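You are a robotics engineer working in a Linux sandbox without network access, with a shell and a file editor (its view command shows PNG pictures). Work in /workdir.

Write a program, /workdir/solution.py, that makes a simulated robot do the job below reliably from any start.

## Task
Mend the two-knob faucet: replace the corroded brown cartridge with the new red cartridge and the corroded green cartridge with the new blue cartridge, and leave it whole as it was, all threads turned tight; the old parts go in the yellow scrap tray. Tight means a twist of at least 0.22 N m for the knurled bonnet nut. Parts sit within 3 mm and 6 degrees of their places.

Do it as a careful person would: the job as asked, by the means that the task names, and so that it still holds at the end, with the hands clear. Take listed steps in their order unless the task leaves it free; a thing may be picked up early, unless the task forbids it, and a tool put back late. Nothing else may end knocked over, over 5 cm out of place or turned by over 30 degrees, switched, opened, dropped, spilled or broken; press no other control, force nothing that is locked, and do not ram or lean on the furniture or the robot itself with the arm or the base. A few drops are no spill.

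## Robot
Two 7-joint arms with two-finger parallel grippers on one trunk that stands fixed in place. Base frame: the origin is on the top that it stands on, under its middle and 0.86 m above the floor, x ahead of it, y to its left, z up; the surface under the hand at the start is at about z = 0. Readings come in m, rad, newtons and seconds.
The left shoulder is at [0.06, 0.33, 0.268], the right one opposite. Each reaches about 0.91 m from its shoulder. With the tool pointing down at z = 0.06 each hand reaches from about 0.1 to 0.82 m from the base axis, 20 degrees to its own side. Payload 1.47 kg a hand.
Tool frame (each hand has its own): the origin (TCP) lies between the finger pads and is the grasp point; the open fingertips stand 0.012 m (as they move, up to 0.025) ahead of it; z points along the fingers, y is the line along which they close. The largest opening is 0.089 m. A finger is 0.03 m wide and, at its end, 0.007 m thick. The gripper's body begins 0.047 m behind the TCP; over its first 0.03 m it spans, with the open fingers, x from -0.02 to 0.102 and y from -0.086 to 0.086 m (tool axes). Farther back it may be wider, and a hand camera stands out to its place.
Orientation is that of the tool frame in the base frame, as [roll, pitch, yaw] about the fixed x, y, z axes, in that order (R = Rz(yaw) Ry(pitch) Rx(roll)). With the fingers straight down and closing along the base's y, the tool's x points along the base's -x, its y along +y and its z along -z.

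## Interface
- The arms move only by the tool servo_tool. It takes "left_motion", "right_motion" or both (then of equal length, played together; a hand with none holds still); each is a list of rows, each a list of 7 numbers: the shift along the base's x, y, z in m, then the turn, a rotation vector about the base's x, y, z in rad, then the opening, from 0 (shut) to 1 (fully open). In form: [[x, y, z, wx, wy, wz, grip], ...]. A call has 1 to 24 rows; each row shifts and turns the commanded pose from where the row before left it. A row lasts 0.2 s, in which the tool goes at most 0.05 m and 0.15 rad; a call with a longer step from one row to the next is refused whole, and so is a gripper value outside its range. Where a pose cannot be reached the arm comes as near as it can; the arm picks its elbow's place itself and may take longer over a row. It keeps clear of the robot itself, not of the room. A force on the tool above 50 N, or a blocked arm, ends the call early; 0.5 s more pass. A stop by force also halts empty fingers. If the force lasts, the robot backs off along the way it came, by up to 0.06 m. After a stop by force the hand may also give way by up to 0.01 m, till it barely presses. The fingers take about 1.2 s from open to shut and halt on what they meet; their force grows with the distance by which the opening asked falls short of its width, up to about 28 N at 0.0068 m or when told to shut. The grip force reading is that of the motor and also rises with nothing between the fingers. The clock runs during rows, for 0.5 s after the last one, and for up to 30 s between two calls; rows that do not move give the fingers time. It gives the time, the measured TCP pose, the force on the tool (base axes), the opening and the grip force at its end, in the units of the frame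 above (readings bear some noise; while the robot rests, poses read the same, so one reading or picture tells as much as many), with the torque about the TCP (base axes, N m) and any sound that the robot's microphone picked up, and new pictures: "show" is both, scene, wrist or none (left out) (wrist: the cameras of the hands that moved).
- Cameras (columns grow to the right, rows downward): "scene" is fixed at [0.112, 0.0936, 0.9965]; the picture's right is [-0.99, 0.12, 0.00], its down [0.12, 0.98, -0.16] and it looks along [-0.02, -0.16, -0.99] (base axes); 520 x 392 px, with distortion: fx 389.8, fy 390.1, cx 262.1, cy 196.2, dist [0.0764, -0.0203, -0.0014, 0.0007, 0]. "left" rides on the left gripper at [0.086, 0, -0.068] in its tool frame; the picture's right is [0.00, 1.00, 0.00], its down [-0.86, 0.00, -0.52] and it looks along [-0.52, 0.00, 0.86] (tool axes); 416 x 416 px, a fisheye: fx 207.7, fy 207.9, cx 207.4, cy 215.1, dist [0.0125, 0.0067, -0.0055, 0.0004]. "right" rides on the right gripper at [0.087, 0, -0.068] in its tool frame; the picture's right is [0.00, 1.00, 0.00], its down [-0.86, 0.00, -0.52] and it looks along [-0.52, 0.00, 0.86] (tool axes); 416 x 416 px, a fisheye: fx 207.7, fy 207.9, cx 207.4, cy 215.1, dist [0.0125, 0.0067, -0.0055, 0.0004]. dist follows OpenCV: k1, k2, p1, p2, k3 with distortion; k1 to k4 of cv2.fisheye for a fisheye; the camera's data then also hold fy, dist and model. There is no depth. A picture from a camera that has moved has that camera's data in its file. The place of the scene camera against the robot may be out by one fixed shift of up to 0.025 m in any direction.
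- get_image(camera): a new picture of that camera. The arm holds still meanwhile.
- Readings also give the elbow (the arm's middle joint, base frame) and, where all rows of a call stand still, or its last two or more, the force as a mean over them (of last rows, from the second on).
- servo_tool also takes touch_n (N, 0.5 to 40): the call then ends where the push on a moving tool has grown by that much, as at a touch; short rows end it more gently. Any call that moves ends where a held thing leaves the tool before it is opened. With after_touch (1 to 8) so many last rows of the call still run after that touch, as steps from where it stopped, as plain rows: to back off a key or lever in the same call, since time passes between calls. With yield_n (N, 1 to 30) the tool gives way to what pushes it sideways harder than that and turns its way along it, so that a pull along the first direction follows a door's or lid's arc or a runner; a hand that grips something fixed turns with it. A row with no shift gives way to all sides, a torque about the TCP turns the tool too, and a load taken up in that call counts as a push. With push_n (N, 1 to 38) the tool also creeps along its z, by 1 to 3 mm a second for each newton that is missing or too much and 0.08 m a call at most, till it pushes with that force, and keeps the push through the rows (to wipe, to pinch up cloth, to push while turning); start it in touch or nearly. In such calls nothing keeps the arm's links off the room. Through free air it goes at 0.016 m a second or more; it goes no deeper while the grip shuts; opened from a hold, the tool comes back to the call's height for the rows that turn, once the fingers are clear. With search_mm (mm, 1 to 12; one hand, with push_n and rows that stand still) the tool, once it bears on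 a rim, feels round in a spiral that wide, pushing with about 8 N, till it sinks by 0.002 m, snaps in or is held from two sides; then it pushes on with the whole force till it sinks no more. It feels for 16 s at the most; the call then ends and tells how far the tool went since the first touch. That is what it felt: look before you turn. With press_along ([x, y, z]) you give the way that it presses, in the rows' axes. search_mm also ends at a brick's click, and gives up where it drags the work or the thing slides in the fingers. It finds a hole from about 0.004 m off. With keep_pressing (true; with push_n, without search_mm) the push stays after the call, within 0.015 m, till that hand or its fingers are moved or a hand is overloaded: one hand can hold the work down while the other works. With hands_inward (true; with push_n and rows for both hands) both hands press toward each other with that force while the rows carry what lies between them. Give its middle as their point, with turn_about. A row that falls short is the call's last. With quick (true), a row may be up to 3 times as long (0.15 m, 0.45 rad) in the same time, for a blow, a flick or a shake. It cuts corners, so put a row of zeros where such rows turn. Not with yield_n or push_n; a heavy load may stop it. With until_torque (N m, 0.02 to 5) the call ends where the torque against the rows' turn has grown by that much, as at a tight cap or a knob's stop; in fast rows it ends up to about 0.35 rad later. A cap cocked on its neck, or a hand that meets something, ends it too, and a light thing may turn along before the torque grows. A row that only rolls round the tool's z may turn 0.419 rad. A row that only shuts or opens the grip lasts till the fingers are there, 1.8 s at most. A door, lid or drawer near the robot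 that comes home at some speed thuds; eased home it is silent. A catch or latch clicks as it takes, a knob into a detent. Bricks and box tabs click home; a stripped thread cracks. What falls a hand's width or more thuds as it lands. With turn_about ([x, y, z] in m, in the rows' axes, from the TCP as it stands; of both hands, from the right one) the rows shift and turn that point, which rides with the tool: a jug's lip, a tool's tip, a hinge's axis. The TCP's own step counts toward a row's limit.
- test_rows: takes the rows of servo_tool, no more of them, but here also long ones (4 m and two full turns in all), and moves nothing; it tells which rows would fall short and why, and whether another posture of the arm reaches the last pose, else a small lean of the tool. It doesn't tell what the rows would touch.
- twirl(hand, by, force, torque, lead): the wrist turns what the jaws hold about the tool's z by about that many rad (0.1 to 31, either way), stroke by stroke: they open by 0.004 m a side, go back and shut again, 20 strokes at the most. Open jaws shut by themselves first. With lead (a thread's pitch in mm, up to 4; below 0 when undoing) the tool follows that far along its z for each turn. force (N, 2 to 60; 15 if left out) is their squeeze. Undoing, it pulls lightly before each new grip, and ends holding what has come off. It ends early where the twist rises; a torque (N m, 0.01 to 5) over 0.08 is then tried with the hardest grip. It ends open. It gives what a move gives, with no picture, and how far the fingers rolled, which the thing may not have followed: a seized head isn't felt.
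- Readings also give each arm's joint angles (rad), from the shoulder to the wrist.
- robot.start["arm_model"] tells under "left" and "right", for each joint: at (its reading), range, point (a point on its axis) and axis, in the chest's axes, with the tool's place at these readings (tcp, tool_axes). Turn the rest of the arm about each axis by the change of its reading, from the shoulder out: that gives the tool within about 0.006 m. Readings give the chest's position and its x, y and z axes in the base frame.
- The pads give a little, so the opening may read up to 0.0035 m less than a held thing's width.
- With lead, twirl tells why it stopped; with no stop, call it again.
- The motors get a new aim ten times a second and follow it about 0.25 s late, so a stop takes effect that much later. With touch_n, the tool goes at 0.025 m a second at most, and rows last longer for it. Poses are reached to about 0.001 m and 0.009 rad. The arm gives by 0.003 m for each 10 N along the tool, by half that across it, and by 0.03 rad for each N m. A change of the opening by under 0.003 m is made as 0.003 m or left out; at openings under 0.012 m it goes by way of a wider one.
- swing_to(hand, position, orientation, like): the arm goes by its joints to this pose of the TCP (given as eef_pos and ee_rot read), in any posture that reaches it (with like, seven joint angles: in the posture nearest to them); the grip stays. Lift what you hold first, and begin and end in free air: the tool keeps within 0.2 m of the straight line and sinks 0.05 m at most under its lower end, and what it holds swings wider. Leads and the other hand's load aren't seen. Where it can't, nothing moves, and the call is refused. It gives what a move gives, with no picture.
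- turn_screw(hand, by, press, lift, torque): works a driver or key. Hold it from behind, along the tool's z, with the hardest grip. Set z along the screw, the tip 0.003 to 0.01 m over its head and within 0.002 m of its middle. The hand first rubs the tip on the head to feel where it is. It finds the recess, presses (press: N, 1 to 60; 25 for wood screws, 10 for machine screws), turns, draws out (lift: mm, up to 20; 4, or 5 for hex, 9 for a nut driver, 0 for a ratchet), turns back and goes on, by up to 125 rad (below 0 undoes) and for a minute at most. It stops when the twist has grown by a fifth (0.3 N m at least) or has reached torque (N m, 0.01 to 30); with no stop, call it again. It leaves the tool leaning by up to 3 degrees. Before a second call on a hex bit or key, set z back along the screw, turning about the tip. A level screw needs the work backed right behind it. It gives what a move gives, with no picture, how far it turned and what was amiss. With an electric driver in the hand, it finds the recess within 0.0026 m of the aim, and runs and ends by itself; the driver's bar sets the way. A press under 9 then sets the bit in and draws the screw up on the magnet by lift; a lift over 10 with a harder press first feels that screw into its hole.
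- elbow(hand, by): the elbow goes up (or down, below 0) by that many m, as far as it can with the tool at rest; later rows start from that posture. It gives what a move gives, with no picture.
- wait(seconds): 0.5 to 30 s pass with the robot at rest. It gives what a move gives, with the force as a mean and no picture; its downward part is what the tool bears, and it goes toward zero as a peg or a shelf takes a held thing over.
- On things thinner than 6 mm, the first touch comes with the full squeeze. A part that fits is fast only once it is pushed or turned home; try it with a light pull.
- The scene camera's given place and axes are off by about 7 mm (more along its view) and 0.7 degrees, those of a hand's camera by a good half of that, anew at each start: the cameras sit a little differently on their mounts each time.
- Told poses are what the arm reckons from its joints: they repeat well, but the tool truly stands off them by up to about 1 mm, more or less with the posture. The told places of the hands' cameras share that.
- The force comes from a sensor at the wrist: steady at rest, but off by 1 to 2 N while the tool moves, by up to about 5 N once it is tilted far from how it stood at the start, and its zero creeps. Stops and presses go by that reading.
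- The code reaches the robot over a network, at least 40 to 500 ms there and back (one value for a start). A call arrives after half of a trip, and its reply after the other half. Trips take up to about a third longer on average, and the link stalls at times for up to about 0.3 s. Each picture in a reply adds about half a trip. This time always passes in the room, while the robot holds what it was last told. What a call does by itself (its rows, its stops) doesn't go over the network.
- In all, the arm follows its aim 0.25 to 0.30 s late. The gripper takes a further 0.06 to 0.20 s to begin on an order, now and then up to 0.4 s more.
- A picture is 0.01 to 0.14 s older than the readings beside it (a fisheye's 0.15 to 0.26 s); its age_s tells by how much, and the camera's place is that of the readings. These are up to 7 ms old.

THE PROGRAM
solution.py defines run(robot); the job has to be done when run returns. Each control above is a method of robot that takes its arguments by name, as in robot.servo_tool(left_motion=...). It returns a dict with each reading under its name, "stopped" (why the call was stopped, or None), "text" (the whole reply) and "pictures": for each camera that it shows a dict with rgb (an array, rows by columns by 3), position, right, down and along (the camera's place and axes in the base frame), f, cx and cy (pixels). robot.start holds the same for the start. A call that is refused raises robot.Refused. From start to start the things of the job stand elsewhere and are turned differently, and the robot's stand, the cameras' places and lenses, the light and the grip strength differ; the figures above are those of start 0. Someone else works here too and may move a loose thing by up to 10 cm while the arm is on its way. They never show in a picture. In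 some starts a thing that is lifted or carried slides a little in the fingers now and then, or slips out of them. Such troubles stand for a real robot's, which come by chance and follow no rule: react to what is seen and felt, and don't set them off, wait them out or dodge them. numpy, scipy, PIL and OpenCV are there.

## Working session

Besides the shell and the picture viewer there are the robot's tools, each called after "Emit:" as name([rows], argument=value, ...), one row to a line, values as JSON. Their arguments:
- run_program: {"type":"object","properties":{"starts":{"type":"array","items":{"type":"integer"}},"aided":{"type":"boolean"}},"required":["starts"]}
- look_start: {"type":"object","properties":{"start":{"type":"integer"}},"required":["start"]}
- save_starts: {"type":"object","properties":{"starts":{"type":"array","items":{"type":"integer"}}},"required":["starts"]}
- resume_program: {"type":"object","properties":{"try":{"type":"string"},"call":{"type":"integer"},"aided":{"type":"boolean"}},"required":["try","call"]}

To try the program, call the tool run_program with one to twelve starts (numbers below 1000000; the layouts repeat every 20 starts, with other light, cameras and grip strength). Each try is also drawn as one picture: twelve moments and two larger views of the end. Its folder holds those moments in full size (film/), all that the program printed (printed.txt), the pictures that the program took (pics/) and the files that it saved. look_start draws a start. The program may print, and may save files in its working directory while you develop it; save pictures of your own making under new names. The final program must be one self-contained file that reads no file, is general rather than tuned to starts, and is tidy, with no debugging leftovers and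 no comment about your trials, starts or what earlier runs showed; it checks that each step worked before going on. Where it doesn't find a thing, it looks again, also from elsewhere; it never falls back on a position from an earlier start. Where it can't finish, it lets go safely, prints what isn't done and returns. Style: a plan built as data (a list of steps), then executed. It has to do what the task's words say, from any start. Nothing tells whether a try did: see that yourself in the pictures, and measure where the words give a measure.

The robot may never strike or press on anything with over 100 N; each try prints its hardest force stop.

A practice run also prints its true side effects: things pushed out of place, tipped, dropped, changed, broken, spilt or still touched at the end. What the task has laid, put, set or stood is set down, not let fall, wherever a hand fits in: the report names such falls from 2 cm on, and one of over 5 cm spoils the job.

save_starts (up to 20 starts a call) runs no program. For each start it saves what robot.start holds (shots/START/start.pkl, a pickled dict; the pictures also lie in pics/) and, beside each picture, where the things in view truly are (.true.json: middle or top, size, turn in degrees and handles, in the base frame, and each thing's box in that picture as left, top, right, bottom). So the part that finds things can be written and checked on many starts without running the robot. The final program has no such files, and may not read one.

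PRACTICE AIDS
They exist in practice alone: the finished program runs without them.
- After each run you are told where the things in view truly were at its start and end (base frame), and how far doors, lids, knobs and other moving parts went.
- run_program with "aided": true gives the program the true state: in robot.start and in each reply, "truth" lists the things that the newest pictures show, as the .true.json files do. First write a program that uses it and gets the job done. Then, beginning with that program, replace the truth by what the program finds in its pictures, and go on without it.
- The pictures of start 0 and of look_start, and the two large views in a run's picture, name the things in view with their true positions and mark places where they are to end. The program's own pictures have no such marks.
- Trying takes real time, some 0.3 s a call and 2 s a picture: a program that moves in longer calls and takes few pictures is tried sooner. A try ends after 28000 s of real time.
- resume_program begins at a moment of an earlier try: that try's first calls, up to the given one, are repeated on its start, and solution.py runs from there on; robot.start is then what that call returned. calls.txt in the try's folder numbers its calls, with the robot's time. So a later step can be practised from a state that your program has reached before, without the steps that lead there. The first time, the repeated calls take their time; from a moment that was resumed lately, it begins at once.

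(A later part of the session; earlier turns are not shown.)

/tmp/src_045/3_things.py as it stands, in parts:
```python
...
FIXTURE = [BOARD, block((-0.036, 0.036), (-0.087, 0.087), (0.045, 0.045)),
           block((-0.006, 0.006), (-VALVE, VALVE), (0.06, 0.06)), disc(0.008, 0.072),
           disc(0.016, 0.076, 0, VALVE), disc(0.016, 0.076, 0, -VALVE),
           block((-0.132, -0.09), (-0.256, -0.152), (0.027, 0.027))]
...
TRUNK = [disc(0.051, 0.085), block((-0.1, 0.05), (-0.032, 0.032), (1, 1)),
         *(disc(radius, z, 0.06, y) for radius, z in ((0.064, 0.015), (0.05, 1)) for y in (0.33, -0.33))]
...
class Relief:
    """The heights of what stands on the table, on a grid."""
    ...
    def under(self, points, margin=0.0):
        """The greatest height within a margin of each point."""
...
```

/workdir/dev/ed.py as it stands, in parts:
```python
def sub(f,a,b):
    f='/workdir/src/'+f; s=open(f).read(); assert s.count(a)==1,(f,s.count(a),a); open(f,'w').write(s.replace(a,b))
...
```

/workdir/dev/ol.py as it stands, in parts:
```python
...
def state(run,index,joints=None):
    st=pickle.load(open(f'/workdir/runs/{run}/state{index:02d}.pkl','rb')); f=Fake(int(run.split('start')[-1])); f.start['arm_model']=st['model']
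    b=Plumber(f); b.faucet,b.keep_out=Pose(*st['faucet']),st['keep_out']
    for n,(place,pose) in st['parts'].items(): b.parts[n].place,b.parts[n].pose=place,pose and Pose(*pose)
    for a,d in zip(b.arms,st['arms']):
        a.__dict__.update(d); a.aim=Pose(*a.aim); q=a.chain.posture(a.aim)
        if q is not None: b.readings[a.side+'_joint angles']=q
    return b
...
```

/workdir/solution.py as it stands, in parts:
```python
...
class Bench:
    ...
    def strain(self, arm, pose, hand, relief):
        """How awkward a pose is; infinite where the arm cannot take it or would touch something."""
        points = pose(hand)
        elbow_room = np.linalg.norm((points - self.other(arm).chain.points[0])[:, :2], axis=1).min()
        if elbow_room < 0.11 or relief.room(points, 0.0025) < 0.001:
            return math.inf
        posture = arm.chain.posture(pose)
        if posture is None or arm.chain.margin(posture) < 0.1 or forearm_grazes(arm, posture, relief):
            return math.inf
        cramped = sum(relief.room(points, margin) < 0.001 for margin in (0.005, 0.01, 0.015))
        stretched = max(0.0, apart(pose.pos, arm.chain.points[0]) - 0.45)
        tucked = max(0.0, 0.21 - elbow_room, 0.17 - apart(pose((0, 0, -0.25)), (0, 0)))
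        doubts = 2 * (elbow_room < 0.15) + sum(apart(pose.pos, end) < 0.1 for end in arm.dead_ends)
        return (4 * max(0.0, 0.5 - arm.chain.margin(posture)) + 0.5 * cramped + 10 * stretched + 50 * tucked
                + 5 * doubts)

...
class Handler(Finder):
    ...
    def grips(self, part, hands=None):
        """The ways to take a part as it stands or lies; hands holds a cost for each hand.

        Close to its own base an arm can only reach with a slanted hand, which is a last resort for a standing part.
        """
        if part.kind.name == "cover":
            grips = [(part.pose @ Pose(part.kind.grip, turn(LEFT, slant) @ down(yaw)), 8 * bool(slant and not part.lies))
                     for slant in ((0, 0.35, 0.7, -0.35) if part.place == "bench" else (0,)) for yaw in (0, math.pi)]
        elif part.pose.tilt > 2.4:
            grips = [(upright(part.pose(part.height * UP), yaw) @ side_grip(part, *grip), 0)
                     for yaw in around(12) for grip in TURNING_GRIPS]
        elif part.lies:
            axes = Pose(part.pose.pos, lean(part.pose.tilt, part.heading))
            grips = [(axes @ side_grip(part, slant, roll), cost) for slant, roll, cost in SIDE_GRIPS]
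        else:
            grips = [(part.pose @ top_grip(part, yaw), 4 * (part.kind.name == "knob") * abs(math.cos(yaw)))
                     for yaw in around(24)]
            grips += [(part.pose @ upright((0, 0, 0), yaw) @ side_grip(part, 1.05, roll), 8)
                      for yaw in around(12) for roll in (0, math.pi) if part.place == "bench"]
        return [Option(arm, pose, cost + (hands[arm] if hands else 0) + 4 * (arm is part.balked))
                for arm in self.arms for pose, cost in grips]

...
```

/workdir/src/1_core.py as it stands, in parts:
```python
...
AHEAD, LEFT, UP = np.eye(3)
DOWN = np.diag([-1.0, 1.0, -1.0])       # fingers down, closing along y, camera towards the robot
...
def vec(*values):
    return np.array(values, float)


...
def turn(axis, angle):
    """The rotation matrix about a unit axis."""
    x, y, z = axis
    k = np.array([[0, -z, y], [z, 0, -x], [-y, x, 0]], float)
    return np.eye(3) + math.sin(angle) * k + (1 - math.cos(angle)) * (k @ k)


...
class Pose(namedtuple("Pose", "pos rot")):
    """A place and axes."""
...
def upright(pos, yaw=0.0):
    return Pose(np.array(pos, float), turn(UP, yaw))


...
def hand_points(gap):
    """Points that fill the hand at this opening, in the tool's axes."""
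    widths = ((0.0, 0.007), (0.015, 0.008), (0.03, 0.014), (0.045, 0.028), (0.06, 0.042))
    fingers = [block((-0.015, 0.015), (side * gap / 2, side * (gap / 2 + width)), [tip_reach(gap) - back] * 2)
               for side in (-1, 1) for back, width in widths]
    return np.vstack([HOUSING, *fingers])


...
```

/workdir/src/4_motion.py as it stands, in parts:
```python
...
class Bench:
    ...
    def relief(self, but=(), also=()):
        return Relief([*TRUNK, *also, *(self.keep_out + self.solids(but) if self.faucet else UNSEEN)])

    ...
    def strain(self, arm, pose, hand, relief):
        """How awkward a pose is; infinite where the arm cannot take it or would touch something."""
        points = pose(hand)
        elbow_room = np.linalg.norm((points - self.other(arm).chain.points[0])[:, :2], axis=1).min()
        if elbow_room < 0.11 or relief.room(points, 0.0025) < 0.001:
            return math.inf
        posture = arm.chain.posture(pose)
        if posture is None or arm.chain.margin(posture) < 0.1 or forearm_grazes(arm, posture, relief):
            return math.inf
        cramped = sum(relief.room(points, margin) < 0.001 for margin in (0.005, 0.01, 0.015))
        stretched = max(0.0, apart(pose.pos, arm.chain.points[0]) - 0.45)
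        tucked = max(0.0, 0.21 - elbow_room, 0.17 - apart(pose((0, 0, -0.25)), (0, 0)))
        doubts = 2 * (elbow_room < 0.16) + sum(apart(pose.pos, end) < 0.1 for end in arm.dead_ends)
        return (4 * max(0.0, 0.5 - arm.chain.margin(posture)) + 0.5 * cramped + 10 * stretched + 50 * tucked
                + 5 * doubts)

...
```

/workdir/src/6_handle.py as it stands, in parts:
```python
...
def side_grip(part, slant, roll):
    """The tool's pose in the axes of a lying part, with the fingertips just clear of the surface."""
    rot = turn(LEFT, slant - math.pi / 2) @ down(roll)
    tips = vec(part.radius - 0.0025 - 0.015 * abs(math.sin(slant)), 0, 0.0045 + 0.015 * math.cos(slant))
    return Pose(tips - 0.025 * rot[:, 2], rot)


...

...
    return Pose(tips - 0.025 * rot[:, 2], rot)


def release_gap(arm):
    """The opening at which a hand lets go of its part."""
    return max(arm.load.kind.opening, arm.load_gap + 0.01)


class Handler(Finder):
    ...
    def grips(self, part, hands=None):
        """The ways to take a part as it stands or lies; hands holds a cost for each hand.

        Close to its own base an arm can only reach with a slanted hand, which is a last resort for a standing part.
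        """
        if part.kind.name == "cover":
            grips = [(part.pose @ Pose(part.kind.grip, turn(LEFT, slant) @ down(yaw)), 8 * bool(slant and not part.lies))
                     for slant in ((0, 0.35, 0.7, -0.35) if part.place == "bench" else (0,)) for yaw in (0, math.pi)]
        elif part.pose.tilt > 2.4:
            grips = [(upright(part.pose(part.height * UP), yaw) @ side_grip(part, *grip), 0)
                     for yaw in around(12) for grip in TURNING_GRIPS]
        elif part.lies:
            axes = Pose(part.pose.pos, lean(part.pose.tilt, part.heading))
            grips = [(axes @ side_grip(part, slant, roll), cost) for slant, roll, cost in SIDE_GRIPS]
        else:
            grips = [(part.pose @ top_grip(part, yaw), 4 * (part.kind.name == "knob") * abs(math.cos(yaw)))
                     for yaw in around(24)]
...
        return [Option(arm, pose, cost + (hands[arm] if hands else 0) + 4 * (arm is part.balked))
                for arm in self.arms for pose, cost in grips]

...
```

Emit:
run_program(starts=[1], aided=true)

```text
start 1: the program ran to its end; ended at 425 s after 986 calls; force stops 0; side effects: none; picture: runs/049_start1/film.png
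truly, at the start (base frame, m): new red cartridge middle [0.185, -0.2, 0.03], turned -44.0 degrees; new blue cartridge middle [0.147, -0.135, 0.01], turned 90.0 degrees; chrome spout cover middle [0.301, 0.07, 0.096], turned -90.0 degrees; red faucet knob middle [0.335, 0.121, 0.106], turned -90.0 degrees; blue faucet knob middle [0.335, 0.019, 0.106], turned -90.0 degrees; scrap top [0.345, 0.278, 0.016], turned -90.0 degrees; yellow scrap tray middle [0.345, 0.278, 0.023], turned -90.0 degrees; shaker start key middle [0.46, 0.115, 0.035], slid to -0.0 (shut 0.0, open 0.003); shaker cradle middle [0.505, 0.098, 0.049], turned to -0.0 degrees (shut 0.0, open 8.0); faucet body middle [0.335, 0.07, 0.045], turned -90.0 degrees; brush washer key middle [0.46, -0.07, 0.038], slid to -0.0 (shut 0.0, open 0.003); battery charger middle [0.543, 0.25, 0.024], turned -90.0 degrees; rechargeable battery middle [0.536, 0.054, 0.058], turned 0.0 degrees; brush washer plug middle [0.726, 0.21, 0.192], turned -90.0 degrees; battery charger plug middle [0.726, 0.27, 0.192], turned -90.0 degrees; polish shaker middle [0.498, 0.09, 0.03], turned -90.0 degrees
truly, at the end (base frame, m): new red cartridge middle [0.185, -0.2, 0.03], turned -44.0 degrees; new blue cartridge middle [0.147, -0.135, 0.01], turned 90.0 degrees; chrome spout cover middle [0.301, 0.07, 0.096], turned -90.0 degrees; red faucet knob middle [0.335, 0.121, 0.106], turned -90.0 degrees; blue faucet knob middle [0.335, 0.019, 0.106], turned -90.0 degrees; scrap top [0.345, 0.278, 0.016], turned -90.0 degrees; filling jug middle [0.307, 0.729, 0.063], turned 100.0 degrees; gel nail swatch middle [0.272, 0.53, 0.004], turned 0.0 degrees; gel nail swatch middle [0.272, 0.47, 0.004], turned 0.0 degrees; nail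 lamp timer key middle [0.498, 0.488, 0.086], slid to -0.0 (shut 0.0, open 0.003); beaker middle [0.26, -0.42, 0.043], turned 0.0 degrees; gel nail swatch middle [0.272, 0.41, 0.004], turned 0.0 degrees; wax warmer dial middle [0.458, 0.69, 0.034], turned to 0.0 degrees (shut 0.0, open 200.0); flosser wand middle [0.471, -0.44, 0.126], turned -90.0 degrees; wax warmer lid middle [0.55, 0.69, 0.12], turned to -0.0 degrees (shut 0.0, open 105.0); nail lamp middle [0.483, 0.46, 0.042], turned -90.0 degrees
truly, parts that move: shaker start key slides from 0 (shut) to 3 (open) mm: -0 at the start, -0 to -0 on the way, -0 at the end; shaker cradle turns from 0 (shut) to 8 (open) degrees: -0 at the start, -0 to -0 on the way, -0 at the end; brush washer key slides from 0 (shut) to 3 (open) mm: -0 at the start, -0 to -0 on the way, -0 at the end; flosser switch turns from 0 (shut) to 50 (open) degrees: -0 at the start, -0 to -0 on the way, -0 at the end; nail lamp timer key slides from 0 (shut) to 3 (open) mm: -0 at the start, -0 to -0 on the way, -0 at the end; wax warmer dial turns from 0 (shut) to 200 (open) degrees: 0 at the start, 0 to 0 on the way, 0 at the end; wax warmer lid turns from 0 (shut) to 105 (open) degrees: -0 at the start, -0 to -0 on the way, -0 at the end
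right (0.26, 0.57, 0.3) [-0.9 -0.6 -0.   2.4 -0.   1.4 -1.8] 0.16 0.18 0.18 0.19 | 0.20 0.22 0.19 0.22 | 0.18 0.22 0.21 0.23
right (0.12, 0.64, 0.3) [-1.3 -0.6 -0.   2.3 -0.   1.4 -2.3] 0.18 0.18 0.18 0.18 | 0.22 0.19 0.20 0.20 | 0.22 0.23 0.21 0.24
right (0.0, 0.64, 0.3) [-1.7 -0.6 -0.1  2.3 -0.   1.4 -2.7] 0.18 0.18 0.18 0.15 | 0.22 0.21 0.19 0.20 | 0.24 0.23 0.22 0.23
right (0.26, 0.63, 0.25) [-1.  -0.4  0.   2.4  0.   1.2 -1.9] 0.17 0.18 0.18 0.17 | 0.21 0.22 0.18 0.21 | 0.20 0.23 0.19 0.22
right (0.16, 0.72, 0.25) [-1.3 -0.2 -0.1  2.2 -0.   1.2 -2.2] 0.18 0.18 0.16 0.14 | 0.22 0.20 0.18 0.18 | 0.22 0.22 0.18 0.21
right (0.06, 0.62, 0.2) [-1.5 -0.6 -0.1  2.7 -0.   1.1 -2.5] 0.18 0.18 0.19 0.17 | 0.22 0.21 0.20 0.22 | 0.23 0.23 0.21 0.24
right (0.2, 0.66, 0.42) [-1.1 -0.4 -0.   1.8 -0.   1.7 -2.1] 0.18 0.18 0.17 0.16 | 0.22 0.22 0.18 0.20 | 0.22 0.23 0.19 0.22
right (0.26, 0.57, 0.3) [-0.9 -0.6 -0.   2.4 -0.   1.4 -1.8] 0.16 0.18 0.18 0.19 | 0.20 0.22 0.19 0.22 | 0.18 0.22 0.21 0.23
left (0.26, 0.57, 0.3) [-0.9 -0.6  0.   2.4 -0.   1.4 -1.8] 0.16 0.18 0.18 0.19 | 0.20 0.22 0.19 0.22 | 0.18 0.22 0.21 0.23
left (0.12, 0.64, 0.3) [-1.3 -0.6 -0.   2.3 -0.   1.4 -2.3] 0.18 0.18 0.19 0.18 | 0.22 0.19 0.20 0.20 | 0.22 0.23 0.21 0.24
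left (0.0, 0.64, 0.3) [-1.7 -0.6 -0.1  2.3 -0.   1.4 -2.7] 0.18 0.19 0.18 0.15 | 0.22 0.21 0.19 0.20 | 0.24 0.23 0.22 0.23
left (0.26, 0.63, 0.25) [-1.  -0.4  0.   2.4 -0.   1.2 -1.9] 0.17 0.18 0.18 0.18 | 0.21 0.22 0.18 0.21 | 0.20 0.23 0.19 0.22
left (0.16, 0.72, 0.25) [-1.3 -0.2 -0.   2.2 -0.   1.2 -2.2] 0.18 0.18 0.16 0.15 | 0.22 0.20 0.18 0.18 | 0.22 0.22 0.18 0.21
left (0.06, 0.62, 0.2) [-1.5 -0.6 -0.1  2.7 -0.   1.1 -2.5] 0.18 0.18 0.19 0.17 | 0.22 0.21 0.20 0.22 | 0.23 0.23 0.21 0.24
left (0.2, 0.66, 0.42) [-1.1 -0.4 -0.   1.8 -0.   1.7 -2.1] 0.18 0.18 0.17 0.17 | 0.22 0.22 0.18 0.20 | 0.22 0.23 0.19 0.22
left (0.26, 0.57, 0.3) [-0.8 -0.6 -0.   2.4 -0.   1.4 -1.8] 0.16 0.18 0.18 0.19 | 0.20 0.22 0.19 0.22 | 0.18 0.22 0.21 0.23
```

```bash
cd /workdir; cat > /tmp/e.py <<'E'
exec(open('/workdir/dev/ed.py').read())
sub('6_handle.py','''def release_gap(arm):''','''def slanted_grip(part, yaw, slant):
    """A grip from above on a standing part, with the hand leaning about the line along which it closes."""
    rot = turn(UP, yaw) @ turn(LEFT, slant) @ DOWN
    tips = part.kind.grip - 0.0215 * UP + math.copysign(0.006, slant) * rot[:, 0]
    return Pose(tips - 0.025 * rot[:, 2], rot)


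def release_gap(arm):''')
sub('6_handle.py','''            grips += [(part.pose @ upright((0, 0, 0), yaw) @ side_grip(part, 1.05, roll), 8)
                      for yaw in around(12) for roll in (0, math.pi) if part.place == "bench"]
''','''            grips += [(part.pose @ slanted_grip(part, yaw, slant), 8)
                      for yaw in around(16) for slant in (0.55, -0.55) if part.place == "bench"]
''')
sub('4_motion.py','2 * (elbow_room < 0.15)','2 * (elbow_room < 0.16)')
E
python3 /tmp/e.py; cat > /tmp/a.py <<'E'
exec(open('/workdir/dev/ol.py').read())
b=state('045_start81',8)
for name in ('red cartridge','red nut','red knob'):
  p=b.parts[name]
  for s in (0.55,-0.55):
    g=slanted_grip(p,0,s); pts=g(hand_points(p.kind.width)); print(name,s,g.pos,'lowest',pts[pts[:,2].argmin()])
p=b.parts['red cartridge']
for n in ('cover','blue cartridge','red nut','red knob','blue knob'): b.parts[n].place=None
hand=hand_points(0.031)
xs=np.arange(0.04,0.36,0.02)
print('      '+' '.join('%4.2f'%x for x in xs))
for y in np.arange(-0.36,-0.05,0.02):
    row=[]
    for x in xs:
        lev=float(Relief(list(map(b.faucet,FIXTURE))+TRUNK).under(vec(x,y,0),0.01))
        if lev>0.013: row.append('   #'); continue
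        p.pose=upright((x,y,lev)); rel=b.relief([p])
        G=b.grips(p); G=G[0:24:3]+G[24:56]+G[56:80:3]+G[80:]
        c,o=min(((o.cost+b.strain(o.arm,o.pose,hand,rel),o) for o in G),key=lambda t:t[0])
        row.append('   -' if c==math.inf else '%s%3.1f'%(o.arm.side[0] if o.cost<8 else o.arm.side[0].upper(),min(c,9.9)))
    print('%5.2f '%y+' '.join(row),flush=True)
E
python3 /tmp/a.py; dev/build.sh "RESUME='/workdir/runs/045_start81/state08.pkl'" SHIFT=2 UNTIL=11
```

```text
red cartridge 0.55 [0.008  0.     0.0584] lowest [ 0.0077 -0.0074  0.0293]
red cartridge -0.55 [-0.008   0.      0.0584] lowest [-0.0077 -0.0074  0.0293]
red nut 0.55 [0.008  0.     0.0299] lowest [ 0.0081 -0.0182  0.0015]
red nut -0.55 [-0.008   0.      0.0299] lowest [-0.0081 -0.0182  0.0015]
red knob 0.55 [0.008  0.     0.0309] lowest [ 0.0083 -0.0203  0.0028]
red knob -0.55 [-0.008   0.      0.0309] lowest [-0.0083 -0.0203  0.0028]
      0.04 0.06 0.08 0.10 0.12 0.14 0.16 0.18 0.20 0.22 0.24 0.26 0.28 0.30 0.32 0.34
-0.36    #    #    #    #    #    -    -    -    -    -    -    -    -    -    -    -
-0.34    #    #    #    #    #    -    - R9.9 R9.9 R9.9 R9.9 R9.5 R9.2 R9.0 R8.7 R8.5
-0.32    #    #    #    #    #    - R9.9 R9.4 R9.1 R8.9 R8.6 R8.4 l5.8 r1.5 r1.3 r1.0
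-0.30    #    #    #    #    #    - R9.4 R9.1 R8.9 R8.6 R8.3 R8.1 l4.4 r1.5 r1.3 r1.0
-0.28    #    #    #    #    - R9.5 R9.3 R9.0 R8.8 R8.5 R8.3 R8.0 l4.2 r1.5 r1.2 r1.0
-0.26    #    #    #    - R9.5 R9.3 R9.1 R8.9 R8.7 R8.4 R8.2 R8.0 l4.0 r1.4 r1.2 r0.9
-0.24    -    - R9.5 R9.4 R9.3 R9.2 R9.0 R8.8 R8.6 R8.3 R8.1 R8.0 r1.6 r1.3 r1.1 r0.8
-0.22 R9.9 R9.5 R9.4 R9.2 R9.1 R9.0 R8.8 R8.6 R8.4 R8.2 R8.0 l3.6 r1.5 r1.2 r1.0 r0.7
-0.20 R9.4 R9.3 R9.2 R9.0 R8.9 R8.7 R8.6 R8.4 R8.2    # l3.4 r1.5 r1.3 r1.1 r0.8 r0.6
-0.18 R9.6 R9.1 R9.0 R8.8 R8.6 R8.5 R8.4 R8.2    #    #    # r1.4 r1.2 r0.9 r0.7 r0.5
-0.16 R9.3 R8.8 R8.7 R8.6 R8.4 R8.3 R8.1 R8.0    #    #    # l1.0 l0.9 r0.8 r0.6 r0.4
-0.14 R9.1 R8.9 R8.5 R8.4 R8.1 R8.0 R8.0 l2.6    #    #    # l0.6 l0.7 r0.6 r0.4 r0.2
-0.12 R8.8 R8.7 R8.2 R8.1 R8.0 R8.0 l2.3 r1.5    #    #    # l0.4 l0.5 r0.5 r0.3 r0.0
-0.10 l4.1 l3.7 l2.6 l2.3 l1.8 r1.5 l1.4 l0.8    #    #    # l0.2 l0.3 r0.3 r0.1 r0.0
-0.08 R9.9 R9.3 l3.8 l2.6 l1.4 l0.7 l0.5 l0.0    #    #    # l0.1 l0.2 r0.1 r0.0 r0.0
-0.06    - L9.5 L8.4 l3.7 l2.3 l0.9 l0.0 l0.0 l0.0 l0.0 l0.0 l0.0 l0.0 r0.0 r0.0 r0.0
1978 solution.py
```

Emit:
resume_program(try="045_start81", call=565, aided=true)

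```text
start 81: the program ran to its end; ended at 817 s after 108 calls; force stops 0; side effects: none; picture: runs/050_start81/film.png
truly, at the start (base frame, m): new red cartridge middle [0.185, -0.2, 0.03], turned -44.0 degrees; new blue cartridge middle [0.147, -0.135, 0.01], turned 90.0 degrees; chrome spout cover middle [0.301, 0.07, 0.096], turned -90.0 degrees; red faucet knob middle [0.335, 0.121, 0.106], turned -90.0 degrees; blue faucet knob middle [0.335, 0.019, 0.106], turned -90.0 degrees; scrap top [0.345, 0.278, 0.016], turned -90.0 degrees; yellow scrap tray middle [0.345, 0.278, 0.023], turned -90.0 degrees; shaker start key middle [0.46, 0.115, 0.035], slid to -0.0 (shut 0.0, open 0.003); charger switch middle [0.515, 0.29, 0.027], turned to -0.0 degrees (shut 0.0, open 50.0); shaker cradle middle [0.505, 0.098, 0.049], turned to -0.0 degrees (shut 0.0, open 8.0); brush washer key middle [0.46, -0.07, 0.038], slid to -0.0 (shut 0.0, open 0.003); faucet body middle [0.335, 0.07, 0.045], turned -90.0 degrees; battery charger middle [0.543, 0.25, 0.024], turned -90.0 degrees; rechargeable battery middle [0.536, 0.054, 0.058], turned 0.0 degrees; polish shaker middle [0.498, 0.09, 0.03], turned -90.0 degrees; brush washer middle [0.513, -0.09, 0.073], turned -90.0 degrees
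truly, at the end (base frame, m): new red cartridge middle [0.337, 0.12, 0.083], turned -13.0 degrees; new blue cartridge middle [0.234, -0.01, 0.042], turned -57.0 degrees; chrome spout cover middle [0.112, -0.081, 0.052], turned -90.0 degrees; knurled bonnet nut middle [0.311, -0.169, 0.021], turned -9.0 degrees; knurled bonnet nut middle [0.336, 0.019, 0.075], turned -90.0 degrees; red faucet knob middle [0.231, 0.15, 0.028], turned -60.0 degrees; blue faucet knob middle [0.337, -0.101, 0.028], turned -90.0 degrees; corroded brown cartridge middle [0.355, 0.253, 0.046], turned -85.0 degrees; corroded green cartridge middle [0.337, 0.019, 0.082], turned -90.0 degrees; scrap top [0.346, 0.278, 0.016], turned -90.0 degrees; faucet body middle [0.336, 0.07, 0.045], turned -90.0 degrees; faucet repair board middle [0.296, 0.07, 0.02], turned -90.0 degrees; shaker start key middle [0.46, 0.115, 0.035], slid to -0.0 (shut 0.0, open 0.003); shaker cradle middle [0.505, 0.098, 0.049], turned to -0.0 degrees (shut 0.0, open 8.0); yellow scrap tray middle [0.346, 0.278, 0.023], turned -90.0 degrees; polish shaker middle [0.498, 0.09, 0.03], turned -90.0 degrees
truly, parts that move: shaker start key slides from 0 (shut) to 3 (open) mm: -0 at the start, -0 to -0 on the way, -0 at the end; charger switch turns from 0 (shut) to 50 (open) degrees: -0 at the start, -0 to -0 on the way, -0 at the end; shaker cradle turns from 0 (shut) to 8 (open) degrees: -0 at the start, -0 to -0 on the way, -0 at the end; brush washer key slides from 0 (shut) to 3 (open) mm: -0 at the start, -0 to -0 on the way, -0 at the end; flosser switch turns from 0 (shut) to 50 (open) degrees: -0 at the start, -0 to -0 on the way, -0 at the end
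The faucet is mended.
```

```bash
cd /workdir; W=300 dev/L $(ls runs | tail -1) | grep -vE "^ *(view [0-9]* $|> (park|stand_up|lower))" | head -90
```

```text
===== ('insert', 'red cartridge') calls 565 t 701.3 real 22:42:32
> insert red cartridge
  > bring red cartridge 
      > pick red cartridge
        > take_up red cartridge 
           #566 l t704 swing_to 1 [0.3624 0.4266 0.2346] j-0.3 -0.5 -0.0 2.5 -0.0 1.2 -1.9 OFF 0.03 F [1.3, -0.7, 0.5] Tz -0.02 g 0.0308 
           #567 l t706 swing_to 1 [0.2601 0.5697 0.2997] j-0.8 -0.6 -0.0 2.4 -0.0 1.4 -2.6 OFF 0.06 F [1.5, -0.6, 0.5] Tz -0.02 g 0.0308 
           #569 l t708 1 [0.2602 0.5697 0.2997] j7 -2.59 F [1.3, -0.8, 0.4] Tz -0.01 g 0.0308 
           #570 r t711 swing_to 1 [0.2799 -0.3809 0.2344] j-0.2 -0.9 -0.0 2.7 -0.0 1.3 -1.4 OFF 0.03 F [0.2, -0.1, 0.0] Tz 0.0 g 0.0221 
           #571 r t712 swing_to 1 [0.2593 -0.2684 0.199] j0.4 -0.7 0.0 2.7 -0.1 1.4 -0.8 OFF 0.00 F [0.6, 0.1, -0.4] Tz 0.0 g 0.0221 
           #572 r t714 swing_to 1 [0.1889 -0.1927 0.1684] j0.9 -0.4 0.0 2.6 -0.1 1.5 -0.2 OFF 0.03 F [0.9, -0.8, -0.9] Tz -0.06 g 0.0221 
           #574 r t717 2 {'touch_n': 8} [0.1888 -0.1931 0.1043] j7 -0.17 F [0.7, -0.5, -0.9] Tz -0.04 g 0.0311 
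          > confirm right red cartridge
          < confirm (True, 'q 0.60', '[0.186 -0.199 0.03] tilt 0 ERR [1.1 1.4 0.] tt 0 ty -44.0')
             #577 r t719 1 [0.189 -0.1917 0.104] j7 -0.17 F [0.7, -0.6, -0.7] Tz -0.04 g 0.0311 
             #578 r t720 1 [0.189 -0.1918 0.1032] j7 -0.17 F [0.8, -0.7, -0.7] Tz -0.05 g 0.0311 
             #579 r t720 1 [0.1901 -0.1912 0.1041] j7 -0.17 F [0.8, -0.7, -0.8] Tz -0.06 g 0.0311 
             #580 r t723 1 {'touch_n': 5} [0.1893 -0.1908 0.0586] j7 -0.14 F [0.9, -0.4, -0.9] Tz -0.05 g 0.0311 
             #581 r t724 1 [0.1894 -0.1909 0.0587] j7 -0.14 F [1.0, -0.7, -1.0] Tz -0.06 g 0.0311 
             #582 r t725 1 [0.1895 -0.1908 0.0587] j7 -0.14 F [0.6, -0.8, -0.9] Tz -0.04 g 0.0311 
           #583 r t726 1 [0.1887 -0.1913 0.0586] j7 -0.14 F [0.7, -0.9, -1.0] Tz -0.05 g 0.0148 
           #584 r t727 2 [0.1891 -0.1919 0.0782] j7 -0.15 F [0.9, -1.0, -1.0] Tz -0.07 g 0.0148 
         #586 r t729 6 [0.2713 -0.0446 0.0975] j1.0 0.2 0.2 2.2 -0.3 1.2 -0.4 F [0.4, -1.5, -1.1] Tz 0.0 g 0.0148 
         #587 r t730 1 {'touch_n': 8} [0.2712 -0.0446 0.095] j7 -0.38 F [0.3, -1.5, -1.1] Tz 0.01 g 0.0148 
        > set_down right 
           #588 r t732 3 {'touch_n': 2.5} [0.2712 -0.0454 0.0706] j7 -0.35 F [-0.3, -1.9, 0.1] Tz 0.0 g 0.0148 TOUCH 
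           #589 r t733 1 [0.2712 -0.0454 0.0705] j7 -0.35 F [0.4, -1.6, -0.8] Tz 0.01 g 0.0308 
           #590 r t734 3 [0.2712 -0.0449 0.1155] j7 -0.40 F [0.1, -1.6, -1.0] Tz 0.01 g 0.0308 
        > confirm right red cartridge
        < confirm (True, 'q 0.74', '[0.273 -0.054 0.042] tilt 0 ERR [1.1 1.2 0.] tt 0 ty -13.0')
    > sight_faucet 
       #594 r t736 2 [0.2713 -0.0455 0.1685] j7 -0.45 F [0.3, -1.6, -1.1] Tz 0.01 g 0.0308 
       #595 r t739 swing_to 1 [0.397 -0.3249 0.2387] j0.0 -0.3 0.1 2.3 -0.2 1.4 -1.5 OFF 0.01 F [0.8, 0.1, -0.5] Tz 0.0 g 0.0308 
       #596 r t741 swing_to 1 [0.2594 -0.5699 0.3 ] j-0.8 -0.6 -0.0 2.4 -0.0 1.4 -2.6 OFF 0.06 F [0.3, -0.2, -0.1] Tz 0.0 g 0.0308 
       #598 r t742 1 [0.2601 -0.5705 0.2999] j7 -2.58 F [0.2, -0.3, -0.1] Tz 0.0 g 0.0308 
       #599 l t744 swing_to 1 [0.3975 0.376 0.2458] j-0.1 -0.4 -0.0 2.4 -0.0 1.2 -2.6 OFF 0.01 F [0.9, -0.6, 0.6] Tz -0.01 g 0.0308 
       #600 l t745 swing_to 1 [0.3553 0.1281 0.19 ] j0.6 -0.3 0.0 2.5 -0.0 1.0 -2.5 OFF 0.01 F [1.0, -0.6, 0.6] Tz -0.02 g 0.0308 
       #602 l t746 1 [0.3552 0.1282 0.1899] j7 -2.54 F [1.3, -0.6, 0.4] Tz -0.02 g 0.0308 
       #605 l t749 swing_to 1 [0.3567 0.0088 0.1898] j0.7 -0.1 0.1 2.2 0.0 1.0 -2.3 OFF 0.14 F [0.9, -0.3, 0.7] Tz -0.02 g 0.0308 
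       #607 l t751 1 [0.3567 0.0076 0.1893] j7 -2.32 F [1.2, -0.5, 0.7] Tz -0.01 g 0.0308 
    < sight_faucet [0.3368 0.0683 0. ] yaw -0.001 ERR [0.8 -1.7] ty -90.0
    > pick red cartridge 
      > take_up red cartridge 
         #610 l t754 swing_to 1 [0.2739 -0.0537 0.1644] j0.8 -0.0 0.3 2.3 0.0 0.9 -2.1 OFF 0.27 F [1.0, -0.4, 0.3] Tz -0.01 g 0.0308 
         #612 l t757 2 {'touch_n': 8} [0.2725 -0.0535 0.1125] j7 -2.04 F [1.3, -0.3, 0.5] Tz -0.02 g 0.0308 
        > confirm left red cartridge
        < confirm (True, 'q 0.66', '[0.272 -0.056 0.042] tilt 0 ERR [-0. -0.7 0.] tt 0 ty -13.0')
           #615 l t759 1 [0.2723 -0.0552 0.1129] j7 -2.04 F [1.4, -0.4, 0.5] Tz -0.01 g 0.0308 
           #616 l t760 1 [0.2711 -0.0555 0.1128] j7 -2.04 F [1.3, -0.7, 0.4] Tz -0.02 g 0.0308 
           #617 l t762 1 [0.2718 -0.0566 0.1127] j7 -2.05 F [1.2, -0.5, 0.3] Tz -0.01 g 0.0308 
           #618 l t764 1 {'touch_n': 5} [0.2715 -0.0561 0.0671] j7 -2.01 F [1.2, -0.6, 0.5] Tz -0.01 g 0.0308 
           #619 l t765 1 [0.2715 -0.0561 0.0672] j7 -2.01 F [1.4, -0.9, 0.6] Tz -0.01 g 0.0308 
           #620 l t766 1 [0.2725 -0.0555 0.0674] j7 -2.01 F [1.4, -0.7, 0.5] Tz -0.01 g 0.0308 
         #621 l t767 1 [0.2725 -0.0555 0.0678] j7 -2.01 F [1.2, -0.8, 0.9] Tz -0.01 g 0.0148 
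         #622 l t768 3 [0.2724 -0.0559 0.0882] j7 -2.02 F [1.2, -0.6, 0.6] Tz -0.01 g 0.0148 
     #624 l t770 5 [0.3117 0.0491 0.1505] j0.7 -0.2 0.2 2.5 0.0 0.8 -2.3 F [1.1, -0.5, 0.3] Tz -0.01 g 0.0148 
     #625 l t774 3 {'touch_n': 8} [0.3372 0.1192 0.1478] j7 -2.51 F [1.1, -1.1, 0.7] Tz -0.01 g 0.0148 
   view 6 HELD red cartridge [0.337 0.119 0.122] tilt 0 ERR [-0.2 -0. -0.1] tt 1 ty -14.0
   FAUCET [0.3368 0.0683 0. ] yaw -0.001 ERR [0.8 -1.7] ty -90.0
  > feel_in left 
     #628 l t776 1 [0.3381 0.1193 0.1475] j7 -2.51 F [1.1, -0.9, 0.4] Tz -0.01 g 0.0148 
     #629 l t776 1 [0.3372 0.1197 0.1476] j7 -2.51 F [1.1, -1.3, -0.1] Tz -0.01 g 0.0148 
     #630 l t778 1 {'touch_n': 2.5} [0.3365 0.1198 0.1284] j7 -2.51 F [0.8, -1.4, -4.1] Tz 0.0 g 0.0148 TOUCH 
   #648 l SLIDE -0.0231 28 [0.3365 0.1198 0.1284] -> [0.3373 0.1204 0.1049] g 0.0148 128:0/3 128:6/4 128:8/1 127:12/1 125:11/1 124:16/2 124:20/3 123:19/1 120:21/2 118:21/1 116:20/3 113:21/2 112:22/0 109:22/2 107:23/2 106:26/1 105:27/2 105:-4/1
   #649 l t795 1 [0.3375 0.1204 0.1047] j7 -2.50 F [1.2, -1.0, 0.2] Tz -0.01 g 0.0308 
   #650 l t796 3 [0.3377 0.1201 0.1515] j7 -2.50 F [1.0, -1.1, 0.4] Tz -0.02 g 0.0308 
  > press red cartridge
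     #651 l t798 1 [0.3377 0.1202 0.1513] j7 -2.50 F [1.1, -0.9, 0.4] Tz -0.02 g 0.0 
     #653 l t799 1 [0.3377 0.1202 0.1671] j7 -2.50 F [0.9, -0.8, 0.5] Tz -0.02 g 0.0 
     #654 l t800 swing_to 1 [0.3372 0.1197 0.166] j0.6 -0.3 0.0 2.6 0.0 0.9 -2.5 OFF 0.01 F [1.1, -0.7, 0.5] Tz -0.01 g 0.0 
     #656 l t801 1 [0.3364 0.1192 0.1657] j7 -2.49 F [1.1, -0.9, 0.3] Tz -0.01 g 0.0 
     #657 l t801 1 [0.3364 0.1193 0.1656] j7 -2.49 F [1.1, -0.8, 0.4] Tz -0.01 g 0.0 
     #658 l t802 1 [0.3371 0.1185 0.1659] j7 -2.49 F [0.9, -0.7, 0.1] Tz -0.01 g 0.0 
     #659 l t804 1 {'touch_n': 3} [0.3373 0.1187 0.1374] j7 -2.49 F [0.7, -0.6, 1.6] Tz -0.01 g 0.0 TOUCH 
     #672 l SLIDE -0.02 35 [0.3373 0.1187 0.1374] -> [0.3368 0.119 0.1375] g 0.0 137:5/1 137:11/3 137:14/2 137:20/3 137:21/1 137:28/4 137:28/2 137:30/1 137:33/2 137:34/1 137:34/1 137:39/2 138:3/1
     #673 l t817 1 [0.3373 0.119 0.1755] j7 -2.49 F [1.2, -0.6, 0.7] Tz -0.02 g 0.0 
  < press (0.0017, False)
END 22:46:11
```

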